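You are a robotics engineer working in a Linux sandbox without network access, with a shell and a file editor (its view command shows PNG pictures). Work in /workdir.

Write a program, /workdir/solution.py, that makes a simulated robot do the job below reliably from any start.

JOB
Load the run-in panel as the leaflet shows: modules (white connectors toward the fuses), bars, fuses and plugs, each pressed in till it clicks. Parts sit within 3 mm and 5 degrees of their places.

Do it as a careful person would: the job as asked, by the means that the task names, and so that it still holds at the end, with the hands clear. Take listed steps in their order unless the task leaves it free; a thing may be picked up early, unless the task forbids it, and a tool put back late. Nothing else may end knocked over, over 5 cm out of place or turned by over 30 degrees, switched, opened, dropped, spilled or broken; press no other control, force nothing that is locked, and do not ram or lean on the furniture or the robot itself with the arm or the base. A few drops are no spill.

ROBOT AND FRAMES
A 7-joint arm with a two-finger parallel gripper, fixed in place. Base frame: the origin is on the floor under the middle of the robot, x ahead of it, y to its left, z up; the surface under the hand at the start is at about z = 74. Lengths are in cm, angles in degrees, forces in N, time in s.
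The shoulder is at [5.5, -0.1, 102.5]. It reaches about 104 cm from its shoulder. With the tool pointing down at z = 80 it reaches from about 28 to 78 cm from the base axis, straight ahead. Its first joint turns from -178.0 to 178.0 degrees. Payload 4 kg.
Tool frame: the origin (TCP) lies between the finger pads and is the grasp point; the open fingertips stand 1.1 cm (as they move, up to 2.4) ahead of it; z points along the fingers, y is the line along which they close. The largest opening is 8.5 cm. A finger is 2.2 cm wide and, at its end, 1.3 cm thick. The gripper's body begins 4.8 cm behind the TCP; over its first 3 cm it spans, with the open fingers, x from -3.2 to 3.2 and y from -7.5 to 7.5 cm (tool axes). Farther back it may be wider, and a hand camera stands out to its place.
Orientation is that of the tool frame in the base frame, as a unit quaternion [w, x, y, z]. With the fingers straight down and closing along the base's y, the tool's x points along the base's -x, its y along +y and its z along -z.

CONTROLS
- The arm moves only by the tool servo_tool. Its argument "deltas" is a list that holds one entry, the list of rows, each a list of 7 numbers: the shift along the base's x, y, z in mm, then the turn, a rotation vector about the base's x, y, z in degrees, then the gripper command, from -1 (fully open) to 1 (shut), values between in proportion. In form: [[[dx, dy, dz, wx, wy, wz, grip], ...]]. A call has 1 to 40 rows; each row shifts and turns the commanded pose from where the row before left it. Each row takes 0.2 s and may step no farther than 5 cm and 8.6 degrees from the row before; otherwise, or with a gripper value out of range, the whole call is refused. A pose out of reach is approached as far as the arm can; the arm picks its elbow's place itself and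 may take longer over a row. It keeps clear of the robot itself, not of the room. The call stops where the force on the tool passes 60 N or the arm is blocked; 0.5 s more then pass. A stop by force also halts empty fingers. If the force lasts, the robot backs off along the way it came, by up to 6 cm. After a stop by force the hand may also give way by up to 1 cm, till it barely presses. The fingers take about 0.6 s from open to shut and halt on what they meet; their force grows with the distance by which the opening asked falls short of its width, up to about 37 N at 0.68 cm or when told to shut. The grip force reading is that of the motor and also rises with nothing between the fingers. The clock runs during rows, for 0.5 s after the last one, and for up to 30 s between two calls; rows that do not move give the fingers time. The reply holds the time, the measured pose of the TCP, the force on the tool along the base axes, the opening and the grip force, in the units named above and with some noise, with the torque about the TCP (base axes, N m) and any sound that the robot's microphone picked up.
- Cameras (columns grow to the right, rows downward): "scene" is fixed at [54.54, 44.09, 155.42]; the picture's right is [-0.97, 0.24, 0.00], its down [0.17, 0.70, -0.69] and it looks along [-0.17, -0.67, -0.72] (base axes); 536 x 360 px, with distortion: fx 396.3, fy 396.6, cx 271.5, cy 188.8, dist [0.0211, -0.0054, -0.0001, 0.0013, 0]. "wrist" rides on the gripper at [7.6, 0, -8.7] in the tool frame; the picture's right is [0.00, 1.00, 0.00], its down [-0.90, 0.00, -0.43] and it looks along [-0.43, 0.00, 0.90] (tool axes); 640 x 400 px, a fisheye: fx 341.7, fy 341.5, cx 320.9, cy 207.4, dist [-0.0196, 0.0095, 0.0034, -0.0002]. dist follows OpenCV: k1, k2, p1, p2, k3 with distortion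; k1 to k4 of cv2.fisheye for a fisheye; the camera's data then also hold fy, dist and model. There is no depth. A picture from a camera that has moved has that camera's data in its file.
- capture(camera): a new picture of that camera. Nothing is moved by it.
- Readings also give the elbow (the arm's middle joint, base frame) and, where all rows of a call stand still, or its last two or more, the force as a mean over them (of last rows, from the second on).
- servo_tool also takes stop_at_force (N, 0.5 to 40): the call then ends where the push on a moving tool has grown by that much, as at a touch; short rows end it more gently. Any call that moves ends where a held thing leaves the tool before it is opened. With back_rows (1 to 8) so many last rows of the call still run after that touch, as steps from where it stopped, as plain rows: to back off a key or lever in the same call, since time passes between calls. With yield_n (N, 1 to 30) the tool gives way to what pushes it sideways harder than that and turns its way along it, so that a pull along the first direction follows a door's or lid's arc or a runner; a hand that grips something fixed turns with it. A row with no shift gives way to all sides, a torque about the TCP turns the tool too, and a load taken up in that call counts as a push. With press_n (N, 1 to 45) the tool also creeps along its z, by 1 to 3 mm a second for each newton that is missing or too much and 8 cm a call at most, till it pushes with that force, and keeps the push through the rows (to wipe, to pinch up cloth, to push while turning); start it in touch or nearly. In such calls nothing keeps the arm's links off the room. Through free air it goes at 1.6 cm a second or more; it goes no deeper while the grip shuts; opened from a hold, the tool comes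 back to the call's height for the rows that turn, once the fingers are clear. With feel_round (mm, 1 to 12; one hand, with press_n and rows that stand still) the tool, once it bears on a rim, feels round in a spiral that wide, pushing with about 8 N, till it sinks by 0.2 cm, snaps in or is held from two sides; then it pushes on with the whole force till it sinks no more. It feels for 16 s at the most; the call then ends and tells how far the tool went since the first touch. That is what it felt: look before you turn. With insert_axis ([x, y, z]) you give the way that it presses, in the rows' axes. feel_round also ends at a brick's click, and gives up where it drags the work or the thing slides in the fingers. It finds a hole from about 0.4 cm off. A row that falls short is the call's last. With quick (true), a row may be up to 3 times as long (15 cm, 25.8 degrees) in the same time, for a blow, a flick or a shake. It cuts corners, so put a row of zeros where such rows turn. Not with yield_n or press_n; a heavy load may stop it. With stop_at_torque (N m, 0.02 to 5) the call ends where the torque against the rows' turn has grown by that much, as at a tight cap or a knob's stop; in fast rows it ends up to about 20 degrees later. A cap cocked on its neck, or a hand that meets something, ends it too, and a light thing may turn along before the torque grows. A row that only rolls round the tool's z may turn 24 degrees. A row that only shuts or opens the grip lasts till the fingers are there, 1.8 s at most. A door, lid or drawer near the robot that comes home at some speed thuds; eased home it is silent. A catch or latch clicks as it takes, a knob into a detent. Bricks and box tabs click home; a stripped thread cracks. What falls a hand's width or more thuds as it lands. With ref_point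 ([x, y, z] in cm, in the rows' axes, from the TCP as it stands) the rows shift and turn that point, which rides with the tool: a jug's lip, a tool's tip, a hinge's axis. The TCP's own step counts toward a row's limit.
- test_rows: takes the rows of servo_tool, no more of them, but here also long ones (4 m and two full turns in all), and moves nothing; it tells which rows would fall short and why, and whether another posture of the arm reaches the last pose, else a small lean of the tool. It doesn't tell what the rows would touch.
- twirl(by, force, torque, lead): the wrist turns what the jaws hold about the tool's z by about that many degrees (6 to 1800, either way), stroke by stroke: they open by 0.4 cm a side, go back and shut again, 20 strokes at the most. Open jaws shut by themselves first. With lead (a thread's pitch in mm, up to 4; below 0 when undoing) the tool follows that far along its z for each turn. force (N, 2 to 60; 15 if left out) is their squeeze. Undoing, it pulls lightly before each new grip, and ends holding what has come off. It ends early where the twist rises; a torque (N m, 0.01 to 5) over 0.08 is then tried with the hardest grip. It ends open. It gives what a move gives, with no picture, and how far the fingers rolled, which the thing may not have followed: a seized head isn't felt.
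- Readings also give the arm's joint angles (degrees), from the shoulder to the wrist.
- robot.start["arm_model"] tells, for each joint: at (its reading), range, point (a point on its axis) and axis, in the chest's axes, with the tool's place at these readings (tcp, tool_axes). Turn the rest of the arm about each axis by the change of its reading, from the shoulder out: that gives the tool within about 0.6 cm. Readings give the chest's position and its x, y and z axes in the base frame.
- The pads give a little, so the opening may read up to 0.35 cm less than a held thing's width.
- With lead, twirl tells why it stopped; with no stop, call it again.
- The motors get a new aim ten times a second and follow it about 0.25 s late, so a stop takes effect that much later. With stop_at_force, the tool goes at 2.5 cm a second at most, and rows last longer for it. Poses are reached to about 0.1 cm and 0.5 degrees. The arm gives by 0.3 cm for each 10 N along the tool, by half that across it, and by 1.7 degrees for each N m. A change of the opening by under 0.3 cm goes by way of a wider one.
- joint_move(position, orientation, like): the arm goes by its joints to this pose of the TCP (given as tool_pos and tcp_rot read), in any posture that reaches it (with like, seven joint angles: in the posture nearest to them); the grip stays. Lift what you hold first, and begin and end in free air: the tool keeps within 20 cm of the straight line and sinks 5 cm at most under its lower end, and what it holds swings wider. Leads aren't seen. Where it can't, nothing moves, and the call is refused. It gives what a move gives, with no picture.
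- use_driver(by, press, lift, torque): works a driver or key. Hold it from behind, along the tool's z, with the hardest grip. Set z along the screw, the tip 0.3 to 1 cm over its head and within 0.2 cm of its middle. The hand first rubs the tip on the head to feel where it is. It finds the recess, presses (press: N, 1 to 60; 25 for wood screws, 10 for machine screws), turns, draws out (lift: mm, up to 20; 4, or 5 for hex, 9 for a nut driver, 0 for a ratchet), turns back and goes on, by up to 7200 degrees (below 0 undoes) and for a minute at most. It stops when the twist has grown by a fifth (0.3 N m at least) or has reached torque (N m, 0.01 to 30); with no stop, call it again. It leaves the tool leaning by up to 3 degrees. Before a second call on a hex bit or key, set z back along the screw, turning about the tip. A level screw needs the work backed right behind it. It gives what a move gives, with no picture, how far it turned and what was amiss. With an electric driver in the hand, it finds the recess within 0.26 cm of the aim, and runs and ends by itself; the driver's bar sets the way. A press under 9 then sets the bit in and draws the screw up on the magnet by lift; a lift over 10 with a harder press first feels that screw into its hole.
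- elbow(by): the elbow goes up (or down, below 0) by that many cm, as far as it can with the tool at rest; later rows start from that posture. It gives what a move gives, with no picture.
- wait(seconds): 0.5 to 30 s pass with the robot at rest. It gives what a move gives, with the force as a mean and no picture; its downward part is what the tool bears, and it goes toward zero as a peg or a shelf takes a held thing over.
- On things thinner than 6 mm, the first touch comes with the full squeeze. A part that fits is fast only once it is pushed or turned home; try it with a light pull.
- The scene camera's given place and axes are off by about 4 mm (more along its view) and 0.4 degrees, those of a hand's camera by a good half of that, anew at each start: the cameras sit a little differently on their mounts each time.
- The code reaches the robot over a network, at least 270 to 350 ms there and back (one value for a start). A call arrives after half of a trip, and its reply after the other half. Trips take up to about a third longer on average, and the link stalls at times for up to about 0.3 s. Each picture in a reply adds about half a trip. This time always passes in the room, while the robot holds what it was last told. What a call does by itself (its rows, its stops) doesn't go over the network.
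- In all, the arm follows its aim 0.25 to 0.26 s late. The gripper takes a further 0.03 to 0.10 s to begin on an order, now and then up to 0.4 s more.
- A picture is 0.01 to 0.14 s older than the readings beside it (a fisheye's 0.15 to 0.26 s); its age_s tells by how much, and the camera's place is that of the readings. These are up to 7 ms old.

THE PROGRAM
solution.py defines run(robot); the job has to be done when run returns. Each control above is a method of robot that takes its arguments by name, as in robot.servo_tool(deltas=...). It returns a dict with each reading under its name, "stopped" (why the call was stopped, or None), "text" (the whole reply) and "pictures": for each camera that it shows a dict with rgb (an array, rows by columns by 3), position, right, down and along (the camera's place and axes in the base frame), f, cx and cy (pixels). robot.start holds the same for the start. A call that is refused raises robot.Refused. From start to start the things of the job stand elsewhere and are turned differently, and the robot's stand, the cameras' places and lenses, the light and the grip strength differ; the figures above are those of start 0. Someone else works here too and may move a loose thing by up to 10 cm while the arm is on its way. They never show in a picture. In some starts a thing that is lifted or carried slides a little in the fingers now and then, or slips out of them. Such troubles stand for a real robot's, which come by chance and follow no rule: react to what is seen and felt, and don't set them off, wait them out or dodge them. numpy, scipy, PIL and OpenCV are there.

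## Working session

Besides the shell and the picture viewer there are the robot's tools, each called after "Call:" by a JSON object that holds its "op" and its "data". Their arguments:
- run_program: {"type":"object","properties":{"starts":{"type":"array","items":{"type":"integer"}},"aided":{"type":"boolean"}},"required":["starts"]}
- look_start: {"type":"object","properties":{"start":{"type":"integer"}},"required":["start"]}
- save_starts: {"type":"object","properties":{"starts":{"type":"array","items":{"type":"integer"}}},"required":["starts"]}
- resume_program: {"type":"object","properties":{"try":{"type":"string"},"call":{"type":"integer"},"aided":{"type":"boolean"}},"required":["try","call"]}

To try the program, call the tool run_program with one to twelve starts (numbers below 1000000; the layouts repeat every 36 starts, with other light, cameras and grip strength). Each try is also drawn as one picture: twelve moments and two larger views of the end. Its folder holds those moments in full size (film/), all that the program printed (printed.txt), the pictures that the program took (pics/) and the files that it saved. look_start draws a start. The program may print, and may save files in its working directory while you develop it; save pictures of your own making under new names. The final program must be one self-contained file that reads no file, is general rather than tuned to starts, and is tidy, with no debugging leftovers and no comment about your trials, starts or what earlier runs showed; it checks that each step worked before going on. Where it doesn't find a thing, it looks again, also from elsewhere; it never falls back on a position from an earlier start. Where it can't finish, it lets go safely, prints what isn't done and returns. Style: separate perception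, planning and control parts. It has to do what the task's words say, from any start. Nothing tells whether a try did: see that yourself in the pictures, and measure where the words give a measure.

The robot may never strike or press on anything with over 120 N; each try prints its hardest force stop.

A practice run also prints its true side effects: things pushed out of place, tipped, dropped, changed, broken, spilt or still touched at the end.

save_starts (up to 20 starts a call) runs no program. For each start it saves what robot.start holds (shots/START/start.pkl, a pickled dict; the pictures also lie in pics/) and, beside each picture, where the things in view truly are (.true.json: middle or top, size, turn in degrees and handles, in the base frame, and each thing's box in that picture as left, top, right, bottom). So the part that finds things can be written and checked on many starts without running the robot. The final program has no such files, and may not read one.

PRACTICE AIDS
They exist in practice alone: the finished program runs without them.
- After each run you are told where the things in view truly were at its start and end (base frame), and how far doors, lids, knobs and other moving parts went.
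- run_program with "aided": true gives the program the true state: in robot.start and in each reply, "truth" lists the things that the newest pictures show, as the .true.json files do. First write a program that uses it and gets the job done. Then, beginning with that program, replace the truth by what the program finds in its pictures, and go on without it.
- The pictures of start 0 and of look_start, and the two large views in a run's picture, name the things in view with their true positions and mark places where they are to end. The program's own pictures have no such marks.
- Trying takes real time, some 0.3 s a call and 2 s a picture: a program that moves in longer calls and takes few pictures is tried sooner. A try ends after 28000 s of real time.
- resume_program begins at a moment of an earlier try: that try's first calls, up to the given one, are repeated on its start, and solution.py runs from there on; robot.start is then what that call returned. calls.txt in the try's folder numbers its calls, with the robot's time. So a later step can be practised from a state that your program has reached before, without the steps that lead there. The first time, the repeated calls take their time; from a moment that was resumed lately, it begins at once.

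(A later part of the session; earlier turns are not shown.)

Call:
{"op": "run_program", "data": {"starts": [141,142,108,109,110,111,115,137,138]}}

```text
start 141: the program ran to its end; ended at 1192 s after 527 calls; force stops 0; side effects: none; picture: runs/018_start141/film.png
truly, at the start (base frame, cm): plug-in module middle [77.2, 3.0, 74.8], turned 27.0 degrees; plug-in module middle [62.9, -22.9, 75.0], turned -147.0 degrees; plug-in module middle [50.7, -3.9, 74.8], turned 133.0 degrees; plug-in module middle [84.4, -26.6, 74.8], turned -135.0 degrees; plug-in module middle [66.6, 7.6, 74.8], turned -65.0 degrees; plug-in module middle [53.2, -14.5, 74.8], turned -136.0 degrees; plug-in module middle [42.9, -11.1, 74.8], turned -105.0 degrees; plug-in module middle [82.6, -0.5, 74.8], turned -44.0 degrees; plug-in module middle [31.0, -28.7, 75.4], turned 73.0 degrees; hold-down bar middle [11.7, -44.1, 75.0], turned 32.0 degrees; hold-down bar middle [24.2, -79.2, 75.0], turned 29.0 degrees; hold-down bar middle [13.9, -61.4, 76.2], turned -135.0 degrees; fuse middle [49.2, -54.7, 74.3], turned 20.0 degrees; fuse middle [32.1, -51.4, 74.3], turned 93.0 degrees; fuse middle [23.4, -31.7, 74.3], turned 40.0 degrees; supply link middle [26.6, -56.9, 75.5], turned 82.0 degrees
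truly, at the end (base frame, cm): plug-in module middle [45.8, -30.6, 76.5], turned -135.0 degrees; plug-in module middle [41.4, -34.9, 76.5], turned -135.0 degrees; plug-in module middle [54.9, -30.8, 76.5], turned -135.0 degrees; plug-in module middle [45.5, -21.5, 76.5], turned -135.0 degrees; plug-in module middle [50.5, -35.2, 76.5], turned -135.0 degrees; plug-in module middle [36.8, -30.3, 76.5], turned -135.0 degrees; plug-in module middle [46.1, -39.6, 76.5], turned -135.0 degrees; plug-in module middle [41.1, -25.9, 76.5], turned -135.0 degrees; plug-in module middle [50.2, -26.2, 76.5], turned -135.0 degrees; hold-down bar middle [50.5, -35.2, 78.4], turned -135.0 degrees; hold-down bar middle [41.1, -25.9, 78.4], turned -135.0 degrees; hold-down bar middle [45.8, -30.6, 78.4], turned -135.0 degrees; fuse middle [40.5, -45.2, 76.5], turned 45.0 degrees; fuse middle [35.8, -40.5, 76.4], turned 45.0 degrees; fuse middle [31.2, -35.9, 76.5], turned 45.0 degrees; supply link middle [35.6, -45.9, 77.0], turned 45.0 degrees
The panel is loaded.

start 142: the program ran to its end; ended at 1122 s after 521 calls; force stops 0; side effects: none; picture: runs/018_start142/film.png
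truly, at the start (base frame, cm): plug-in module middle [51.4, -16.9, 75.3], turned -163.0 degrees; plug-in module middle [42.6, 2.7, 74.8], turned -61.0 degrees; plug-in module middle [43.0, -47.1, 74.8], turned -27.0 degrees; plug-in module middle [59.8, -26.1, 74.8], turned -75.0 degrees; plug-in module middle [67.2, -19.4, 74.8], turned 165.0 degrees; plug-in module middle [31.0, -9.3, 74.8], turned -98.0 degrees; plug-in module middle [73.9, 0.3, 74.8], turned -54.0 degrees; plug-in module middle [55.4, -33.7, 74.8], turned -27.0 degrees; plug-in module middle [77.6, -11.9, 74.8], turned 110.0 degrees; hold-down bar middle [8.9, -35.3, 75.9], turned -153.0 degrees; hold-down bar middle [12.0, -75.9, 75.0], turned 129.0 degrees; hold-down bar middle [8.9, -54.3, 75.5], turned 135.0 degrees; fuse middle [31.6, -55.1, 74.3], turned -180.0 degrees; fuse middle [47.6, -36.2, 74.3], turned -49.0 degrees; fuse middle [-1.3, -51.9, 74.4], turned -56.0 degrees; supply link middle [38.5, -51.9, 75.5], turned 179.0 degrees
truly, at the end (base frame, cm): plug-in module middle [35.2, -27.0, 76.5], turned -135.0 degrees; plug-in module middle [30.8, -31.4, 76.5], turned -135.0 degrees; plug-in module middle [44.3, -27.3, 76.5], turned -135.0 degrees; plug-in module middle [39.9, -31.7, 76.5], turned -135.0 degrees; plug-in module middle [34.9, -18.0, 76.5], turned -135.0 degrees; plug-in module middle [26.2, -26.7, 76.5], turned -135.0 degrees; plug-in module middle [39.6, -22.6, 76.5], turned -135.0 degrees; plug-in module middle [35.5, -36.1, 76.5], turned -135.0 degrees; plug-in module middle [30.5, -22.3, 76.5], turned -135.0 degrees; hold-down bar middle [39.9, -31.7, 78.4], turned 45.0 degrees; hold-down bar middle [30.5, -22.3, 78.4], turned 45.0 degrees; hold-down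 bar middle [35.2, -27.0, 78.4], turned 45.0 degrees; fuse middle [29.9, -41.6, 76.4], turned -135.0 degrees; fuse middle [25.3, -37.0, 76.5], turned 45.0 degrees; fuse middle [20.6, -32.3, 76.5], turned 45.0 degrees; supply link middle [25.0, -42.4, 77.1], turned -135.0 degrees
bar: the fingers didn't close on it as they should; trying again
purple fuse: it slipped out of the fingers; trying again
The panel is loaded.

start 108: the program ran to its end; ended at 1079 s after 478 calls; force stops 0; side effects: none; picture: runs/018_start108/film.png
truly, at the start (base frame, cm): plug-in module middle [63.5, 1.7, 74.8], turned 66.0 degrees; plug-in module middle [53.4, 4.5, 74.8], turned 122.0 degrees; plug-in module middle [61.7, -39.8, 74.8], turned -64.0 degrees; plug-in module middle [68.7, -3.5, 74.8], turned -151.0 degrees; plug-in module middle [33.6, -14.1, 74.8], turned 80.0 degrees; plug-in module middle [49.4, -24.6, 74.8], turned -17.0 degrees; plug-in module middle [47.5, -4.7, 74.8], turned 65.0 degrees; plug-in module middle [21.5, -25.6, 74.8], turned 9.0 degrees; plug-in module middle [73.4, -25.2, 74.8], turned -37.0 degrees; hold-down bar middle [11.6, -54.2, 76.2], turned -137.0 degrees; hold-down bar middle [-2.5, -49.0, 75.0], turned 62.0 degrees; hold-down bar middle [21.3, -77.3, 75.0], turned -137.0 degrees; fuse middle [35.1, -55.0, 74.3], turned -14.0 degrees; fuse middle [41.0, -59.3, 74.3], turned 115.0 degrees; fuse middle [2.5, -54.1, 74.3], turned -84.0 degrees; supply link middle [23.0, -68.9, 75.5], turned -178.0 degrees
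truly, at the end (base frame, cm): plug-in module middle [30.8, -38.5, 76.5], turned -135.0 degrees; plug-in module middle [44.3, -34.4, 76.5], turned -135.0 degrees; plug-in module middle [35.2, -34.1, 76.5], turned -135.0 degrees; plug-in module middle [39.9, -38.8, 76.5], turned -135.0 degrees; plug-in module middle [26.2, -33.8, 76.5], turned -135.0 degrees; plug-in module middle [34.9, -25.0, 76.5], turned -135.0 degrees; plug-in module middle [39.6, -29.7, 76.5], turned -135.0 degrees; plug-in module middle [30.5, -29.4, 76.5], turned -135.0 degrees; plug-in module middle [35.5, -43.1, 76.5], turned -135.0 degrees; hold-down bar middle [39.9, -38.8, 78.4], turned -135.0 degrees; hold-down bar middle [35.2, -34.1, 78.4], turned 45.0 degrees; hold-down bar middle [30.5, -29.4, 78.4], turned 45.0 degrees; fuse middle [29.9, -48.8, 76.5], turned 45.0 degrees; fuse middle [25.3, -44.1, 76.5], turned 45.0 degrees; fuse middle [20.6, -39.4, 76.5], turned 45.0 degrees; supply link middle [25.0, -49.4, 77.0], turned -135.0 degrees
The panel is loaded.

start 109: the program ran to its end; ended at 1326 s after 566 calls; force stops 0; side effects: none; picture: runs/018_start109/film.png
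truly, at the start (base frame, cm): plug-in module middle [61.7, 9.6, 75.3], turned 26.0 degrees; plug-in module middle [57.6, 21.3, 74.8], turned 93.0 degrees; plug-in module middle [62.8, 50.5, 74.8], turned -42.0 degrees; plug-in module middle [52.1, 52.4, 74.8], turned 27.0 degrees; plug-in module middle [73.6, 25.7, 74.8], turned -95.0 degrees; plug-in module middle [61.1, -1.5, 75.4], turned 47.0 degrees; plug-in module middle [47.2, 22.8, 74.8], turned 177.0 degrees; plug-in module middle [39.8, 21.1, 75.2], turned 150.0 degrees; plug-in module middle [65.7, 25.7, 74.8], turned 23.0 degrees; hold-down bar middle [35.2, -29.3, 75.0], turned 103.0 degrees; hold-down bar middle [47.0, -32.5, 76.2], turned -90.0 degrees; hold-down bar middle [67.1, -45.1, 75.0], turned -3.0 degrees; fuse middle [55.0, -40.1, 74.3], turned 151.0 degrees; fuse middle [66.9, -21.8, 74.3], turned -118.0 degrees; fuse middle [78.9, -38.4, 74.3], turned -66.0 degrees; supply link middle [41.2, -45.3, 75.5], turned 177.0 degrees
truly, at the end (base frame, cm): plug-in module middle [49.0, 5.8, 76.5], turned -90.0 degrees; plug-in module middle [55.6, 12.0, 76.5], turned -90.0 degrees; plug-in module middle [49.0, -0.4, 76.5], turned -90.0 degrees; plug-in module middle [55.6, 5.8, 76.5], turned -90.0 degrees; plug-in module middle [42.4, -0.4, 76.5], turned -90.0 degrees; plug-in module middle [42.4, 12.0, 76.5], turned -90.0 degrees; plug-in module middle [55.6, -0.4, 76.5], turned -90.0 degrees; plug-in module middle [42.4, 5.8, 76.5], turned -90.0 degrees; plug-in module middle [49.0, 12.0, 76.5], turned -90.0 degrees; hold-down bar middle [49.0, 5.8, 78.4], turned -90.0 degrees; hold-down bar middle [55.6, 5.8, 78.4], turned 90.0 degrees; hold-down bar middle [42.4, 5.8, 78.4], turned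 -90.0 degrees; fuse middle [55.7, -8.3, 76.5], turned 90.0 degrees; fuse middle [49.1, -8.3, 76.5], turned 90.0 degrees; fuse middle [42.5, -8.3, 76.5], turned 90.0 degrees; supply link middle [52.6, -12.2, 77.1], turned 90.0 degrees
red module: it doesn't go in; trying again
pink fuse: the fingers didn't close on it as they should; trying again
The panel is loaded.

start 110: the program ran to its end; ended at 1291 s after 596 calls; force stops 0; side effects: none; picture: runs/018_start110/film.png
truly, at the start (base frame, cm): plug-in module middle [77.2, -4.4, 74.8], turned -7.0 degrees; plug-in module middle [68.6, -32.0, 74.8], turned 125.0 degrees; plug-in module middle [49.4, -8.5, 74.8], turned -122.0 degrees; plug-in module middle [72.9, -21.1, 75.2], turned 114.0 degrees; plug-in module middle [63.9, -38.5, 74.8], turned -101.0 degrees; plug-in module middle [88.8, -19.1, 74.8], turned 81.0 degrees; plug-in module middle [41.4, -12.5, 74.8], turned -162.0 degrees; plug-in module middle [62.1, -3.3, 75.3], turned 119.0 degrees; plug-in module middle [36.1, -20.5, 74.8], turned -103.0 degrees; hold-down bar middle [15.8, -85.2, 75.0], turned -30.0 degrees; hold-down bar middle [10.3, -55.4, 76.2], turned -156.0 degrees; hold-down bar middle [33.9, -70.1, 75.0], turned 39.0 degrees; fuse middle [20.3, -63.3, 74.3], turned 177.0 degrees; fuse middle [44.2, -53.6, 74.3], turned 38.0 degrees; fuse middle [27.0, -26.8, 74.3], turned 58.0 degrees; supply link middle [9.1, -43.3, 75.5], turned 112.0 degrees
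truly, at the end (base frame, cm): plug-in module middle [42.3, -34.1, 76.5], turned -135.0 degrees; plug-in module middle [51.3, -34.4, 76.5], turned -135.0 degrees; plug-in module middle [37.9, -38.5, 76.5], turned -135.0 degrees; plug-in module middle [47.0, -38.7, 76.5], turned -135.0 degrees; plug-in module middle [33.2, -33.8, 76.5], turned -135.0 degrees; plug-in module middle [42.0, -25.0, 76.5], turned -135.0 degrees; plug-in module middle [42.6, -43.1, 76.5], turned -135.0 degrees; plug-in module middle [46.7, -29.7, 76.5], turned -135.0 degrees; plug-in module middle [37.6, -29.4, 76.5], turned -135.0 degrees; hold-down bar middle [37.6, -29.4, 78.4], turned -135.0 degrees; hold-down bar middle [47.0, -38.7, 78.4], turned -135.0 degrees; hold-down bar middle [42.3, -34.1, 78.4], turned -135.0 degrees; fuse middle [37.0, -48.8, 76.5], turned 45.0 degrees; fuse middle [32.3, -44.1, 76.5], turned 45.0 degrees; fuse middle [27.7, -39.4, 76.5], turned 45.0 degrees; supply link middle [32.1, -49.4, 77.0], turned -135.0 degrees
red module: the fingers didn't close on it as they should; trying again
red module: it slipped out of the fingers; trying again
bar: it slipped out of the fingers; trying again
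The panel is loaded.

start 111: the program ran to its end; ended at 1069 s after 480 calls; force stops 0; side effects: none; picture: runs/018_start111/film.png
truly, at the start (base frame, cm): plug-in module middle [45.7, 4.2, 74.8], turned 146.0 degrees; plug-in module middle [40.9, -2.0, 74.8], turned 105.0 degrees; plug-in module middle [51.2, -20.8, 74.8], turned 56.0 degrees; plug-in module middle [74.5, -19.9, 74.8], turned 93.0 degrees; plug-in module middle [63.6, -20.1, 74.8], turned 58.0 degrees; plug-in module middle [41.3, -12.6, 75.4], turned 36.0 degrees; plug-in module middle [65.5, 7.4, 74.8], turned 50.0 degrees; plug-in module middle [68.9, -12.3, 74.8], turned 72.0 degrees; plug-in module middle [60.3, -27.5, 74.8], turned 97.0 degrees; hold-down bar middle [21.5, -69.9, 75.0], turned -156.0 degrees; hold-down bar middle [-5.4, -46.7, 75.0], turned 69.0 degrees; hold-down bar middle [10.1, -56.1, 76.2], turned -135.0 degrees; fuse middle [33.6, -54.6, 74.3], turned 124.0 degrees; fuse middle [9.4, -30.9, 74.3], turned 156.0 degrees; fuse middle [-7.3, -60.1, 74.3], turned -56.0 degrees; supply link middle [5.6, -74.1, 75.5], turned 152.0 degrees
truly, at the end (base frame, cm): plug-in module middle [44.3, -27.3, 76.5], turned -135.0 degrees; plug-in module middle [35.2, -27.0, 76.5], turned -135.0 degrees; plug-in module middle [30.8, -31.4, 76.5], turned -135.0 degrees; plug-in module middle [26.2, -26.7, 76.5], turned -135.0 degrees; plug-in module middle [39.9, -31.7, 76.5], turned -135.0 degrees; plug-in module middle [34.9, -18.0, 76.5], turned -135.0 degrees; plug-in module middle [35.5, -36.1, 76.5], turned -135.0 degrees; plug-in module middle [30.5, -22.4, 76.5], turned -135.0 degrees; plug-in module middle [39.6, -22.6, 76.5], turned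 -135.0 degrees; hold-down bar middle [30.5, -22.4, 78.4], turned 45.0 degrees; hold-down bar middle [35.2, -27.0, 78.4], turned -135.0 degrees; hold-down bar middle [39.9, -31.7, 78.4], turned -135.0 degrees; fuse middle [29.9, -41.7, 76.5], turned 45.0 degrees; fuse middle [25.3, -37.0, 76.5], turned 45.0 degrees; fuse middle [20.6, -32.4, 76.5], turned 45.0 degrees; supply link middle [25.0, -42.4, 77.0], turned 45.0 degrees
The panel is loaded.

start 115: the program ran to its end; ended at 1372 s after 578 calls; force stops 0; side effects: none; picture: runs/018_start115/film.png
truly, at the start (base frame, cm): plug-in module middle [76.8, -30.7, 74.8], turned 29.0 degrees; plug-in module middle [78.4, -38.2, 74.8], turned 140.0 degrees; plug-in module middle [57.1, -36.9, 75.4], turned -67.0 degrees; plug-in module middle [49.4, -10.6, 74.8], turned 132.0 degrees; plug-in module middle [53.0, -17.5, 75.3], turned 126.0 degrees; plug-in module middle [73.5, 1.7, 74.8], turned 32.0 degrees; plug-in module middle [63.9, -24.2, 75.2], turned -136.0 degrees; plug-in module middle [42.9, -12.9, 74.8], turned -84.0 degrees; plug-in module middle [85.8, -15.7, 74.8], turned -100.0 degrees; hold-down bar middle [16.5, -40.5, 75.0], turned -109.0 degrees; hold-down bar middle [41.5, -55.7, 75.0], turned 48.0 degrees; hold-down bar middle [13.7, -75.2, 75.0], turned -61.0 degrees; fuse middle [60.8, -41.1, 74.3], turned 106.0 degrees; fuse middle [31.9, -47.0, 74.8], turned 78.0 degrees; fuse middle [-2.6, -54.0, 74.3], turned 159.0 degrees; supply link middle [31.1, -53.8, 75.5], turned -28.0 degrees
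truly, at the end (base frame, cm): plug-in module middle [45.8, -30.6, 76.5], turned -135.0 degrees; plug-in module middle [41.4, -34.9, 76.5], turned -135.0 degrees; plug-in module middle [54.9, -30.8, 76.5], turned -134.0 degrees; plug-in module middle [45.5, -21.5, 76.5], turned -135.0 degrees; plug-in module middle [36.8, -30.3, 76.5], turned -135.0 degrees; plug-in module middle [50.5, -35.2, 76.5], turned -135.0 degrees; plug-in module middle [50.2, -26.2, 76.5], turned -135.0 degrees; plug-in module middle [46.1, -39.6, 76.5], turned -135.0 degrees; plug-in module middle [41.1, -25.9, 76.5], turned -135.0 degrees; hold-down bar middle [45.8, -30.6, 78.4], turned 45.0 degrees; hold-down bar middle [50.5, -35.2, 78.4], turned -135.0 degrees; hold-down bar middle [41.1, -25.9, 78.4], turned -135.0 degrees; fuse middle [40.5, -45.2, 76.4], turned 45.0 degrees; fuse middle [35.9, -40.5, 76.5], turned 45.0 degrees; fuse middle [31.2, -35.9, 76.5], turned 45.0 degrees; supply link middle [35.5, -45.9, 77.1], turned -135.0 degrees
The panel is loaded.

start 137: the program ran to its end; ended at 1163 s after 493 calls; force stops 0; side effects: none; picture: runs/018_start137/film.png
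truly, at the start (base frame, cm): plug-in module middle [74.0, -1.3, 74.8], turned -21.0 degrees; plug-in module middle [58.4, -36.1, 74.8], turned 34.0 degrees; plug-in module middle [59.6, -27.8, 74.8], turned -57.0 degrees; plug-in module middle [43.2, -3.4, 74.8], turned 142.0 degrees; plug-in module middle [37.9, -13.8, 75.4], turned 147.0 degrees; plug-in module middle [50.1, -21.5, 75.5], turned 47.0 degrees; plug-in module middle [51.3, 0.5, 74.8], turned -164.0 degrees; plug-in module middle [71.0, -20.1, 74.8], turned -48.0 degrees; plug-in module middle [78.2, -13.3, 74.8], turned -117.0 degrees; hold-down bar middle [2.1, -47.6, 75.7], turned 72.0 degrees; hold-down bar middle [9.3, -54.7, 76.2], turned -136.0 degrees; hold-down bar middle [12.6, -58.2, 76.2], turned -136.0 degrees; fuse middle [27.9, -71.9, 74.3], turned -161.0 degrees; fuse middle [7.9, -77.3, 74.3], turned 123.0 degrees; fuse middle [41.6, -51.3, 74.3], turned -130.0 degrees; supply link middle [15.1, -32.5, 75.5], turned 173.0 degrees
truly, at the end (base frame, cm): plug-in module middle [34.4, -34.9, 76.5], turned -135.0 degrees; plug-in module middle [38.7, -30.6, 76.5], turned -135.0 degrees; plug-in module middle [47.8, -30.8, 76.5], turned -135.0 degrees; plug-in module middle [43.4, -35.2, 76.5], turned -135.0 degrees; plug-in module middle [29.7, -30.3, 76.5], turned -135.0 degrees; plug-in module middle [38.5, -21.5, 76.5], turned -135.0 degrees; plug-in module middle [39.0, -39.6, 76.5], turned -135.0 degrees; plug-in module middle [43.1, -26.2, 76.5], turned -135.0 degrees; plug-in module middle [34.1, -25.9, 76.5], turned -135.0 degrees; hold-down bar middle [34.1, -25.9, 78.4], turned 45.0 degrees; hold-down bar middle [43.4, -35.2, 78.4], turned 45.0 degrees; hold-down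 bar middle [38.7, -30.6, 78.4], turned -135.0 degrees; fuse middle [33.4, -45.2, 76.5], turned 45.0 degrees; fuse middle [28.8, -40.5, 76.5], turned 45.0 degrees; fuse middle [24.1, -35.9, 76.5], turned 45.0 degrees; supply link middle [28.5, -45.9, 77.0], turned 46.0 degrees
The panel is loaded.

start 138: the program ran to its end; ended at 1355 s after 603 calls; force stops 0; side effects: none; picture: runs/018_start138/film.png
truly, at the start (base frame, cm): plug-in module middle [76.5, -25.7, 74.8], turned -119.0 degrees; plug-in module middle [59.7, -1.4, 75.7], turned 48.0 degrees; plug-in module middle [42.3, -5.7, 74.8], turned 165.0 degrees; plug-in module middle [50.2, 3.1, 74.8], turned 56.0 degrees; plug-in module middle [64.1, -32.6, 74.8], turned -38.0 degrees; plug-in module middle [77.2, -8.5, 75.3], turned -21.0 degrees; plug-in module middle [58.0, -36.4, 74.8], turned 166.0 degrees; plug-in module middle [67.2, 3.6, 75.3], turned 140.0 degrees; plug-in module middle [69.5, 12.1, 74.8], turned 162.0 degrees; hold-down bar middle [8.7, -54.1, 76.1], turned -156.0 degrees; hold-down bar middle [15.6, -31.9, 75.0], turned -152.0 degrees; hold-down bar middle [13.4, -70.1, 76.0], turned -151.0 degrees; fuse middle [45.7, -40.0, 74.8], turned 107.0 degrees; fuse middle [52.1, -48.3, 74.3], turned -138.0 degrees; fuse middle [-3.3, -49.7, 74.3], turned -75.0 degrees; supply link middle [33.3, -60.6, 75.5], turned -92.0 degrees
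truly, at the end (base frame, cm): plug-in module middle [37.9, -31.4, 76.5], turned -135.0 degrees; plug-in module middle [42.3, -27.0, 76.5], turned -135.0 degrees; plug-in module middle [51.3, -27.3, 76.5], turned -135.0 degrees; plug-in module middle [47.0, -31.7, 76.5], turned -135.0 degrees; plug-in module middle [42.0, -18.0, 76.5], turned -135.0 degrees; plug-in module middle [33.2, -26.7, 76.5], turned -135.0 degrees; plug-in module middle [46.7, -22.6, 76.5], turned -135.0 degrees; plug-in module middle [37.6, -22.3, 76.5], turned -135.0 degrees; plug-in module middle [42.6, -36.1, 76.5], turned -135.0 degrees; hold-down bar middle [47.0, -31.7, 78.4], turned -135.0 degrees; hold-down bar middle [42.3, -27.0, 78.4], turned -135.0 degrees; hold-down bar middle [37.6, -22.3, 78.4], turned -135.0 degrees; fuse middle [37.0, -41.7, 76.5], turned 45.0 degrees; fuse middle [32.3, -37.0, 76.5], turned 45.0 degrees; fuse middle [27.6, -32.3, 76.5], turned 45.0 degrees; supply link middle [32.1, -42.4, 77.0], turned -136.0 degrees
green module: it slipped out of the fingers; trying again
orange fuse: it slipped out of the fingers; trying again
purple fuse: the fingers didn't close on it as they should; trying again
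The panel is loaded.
```

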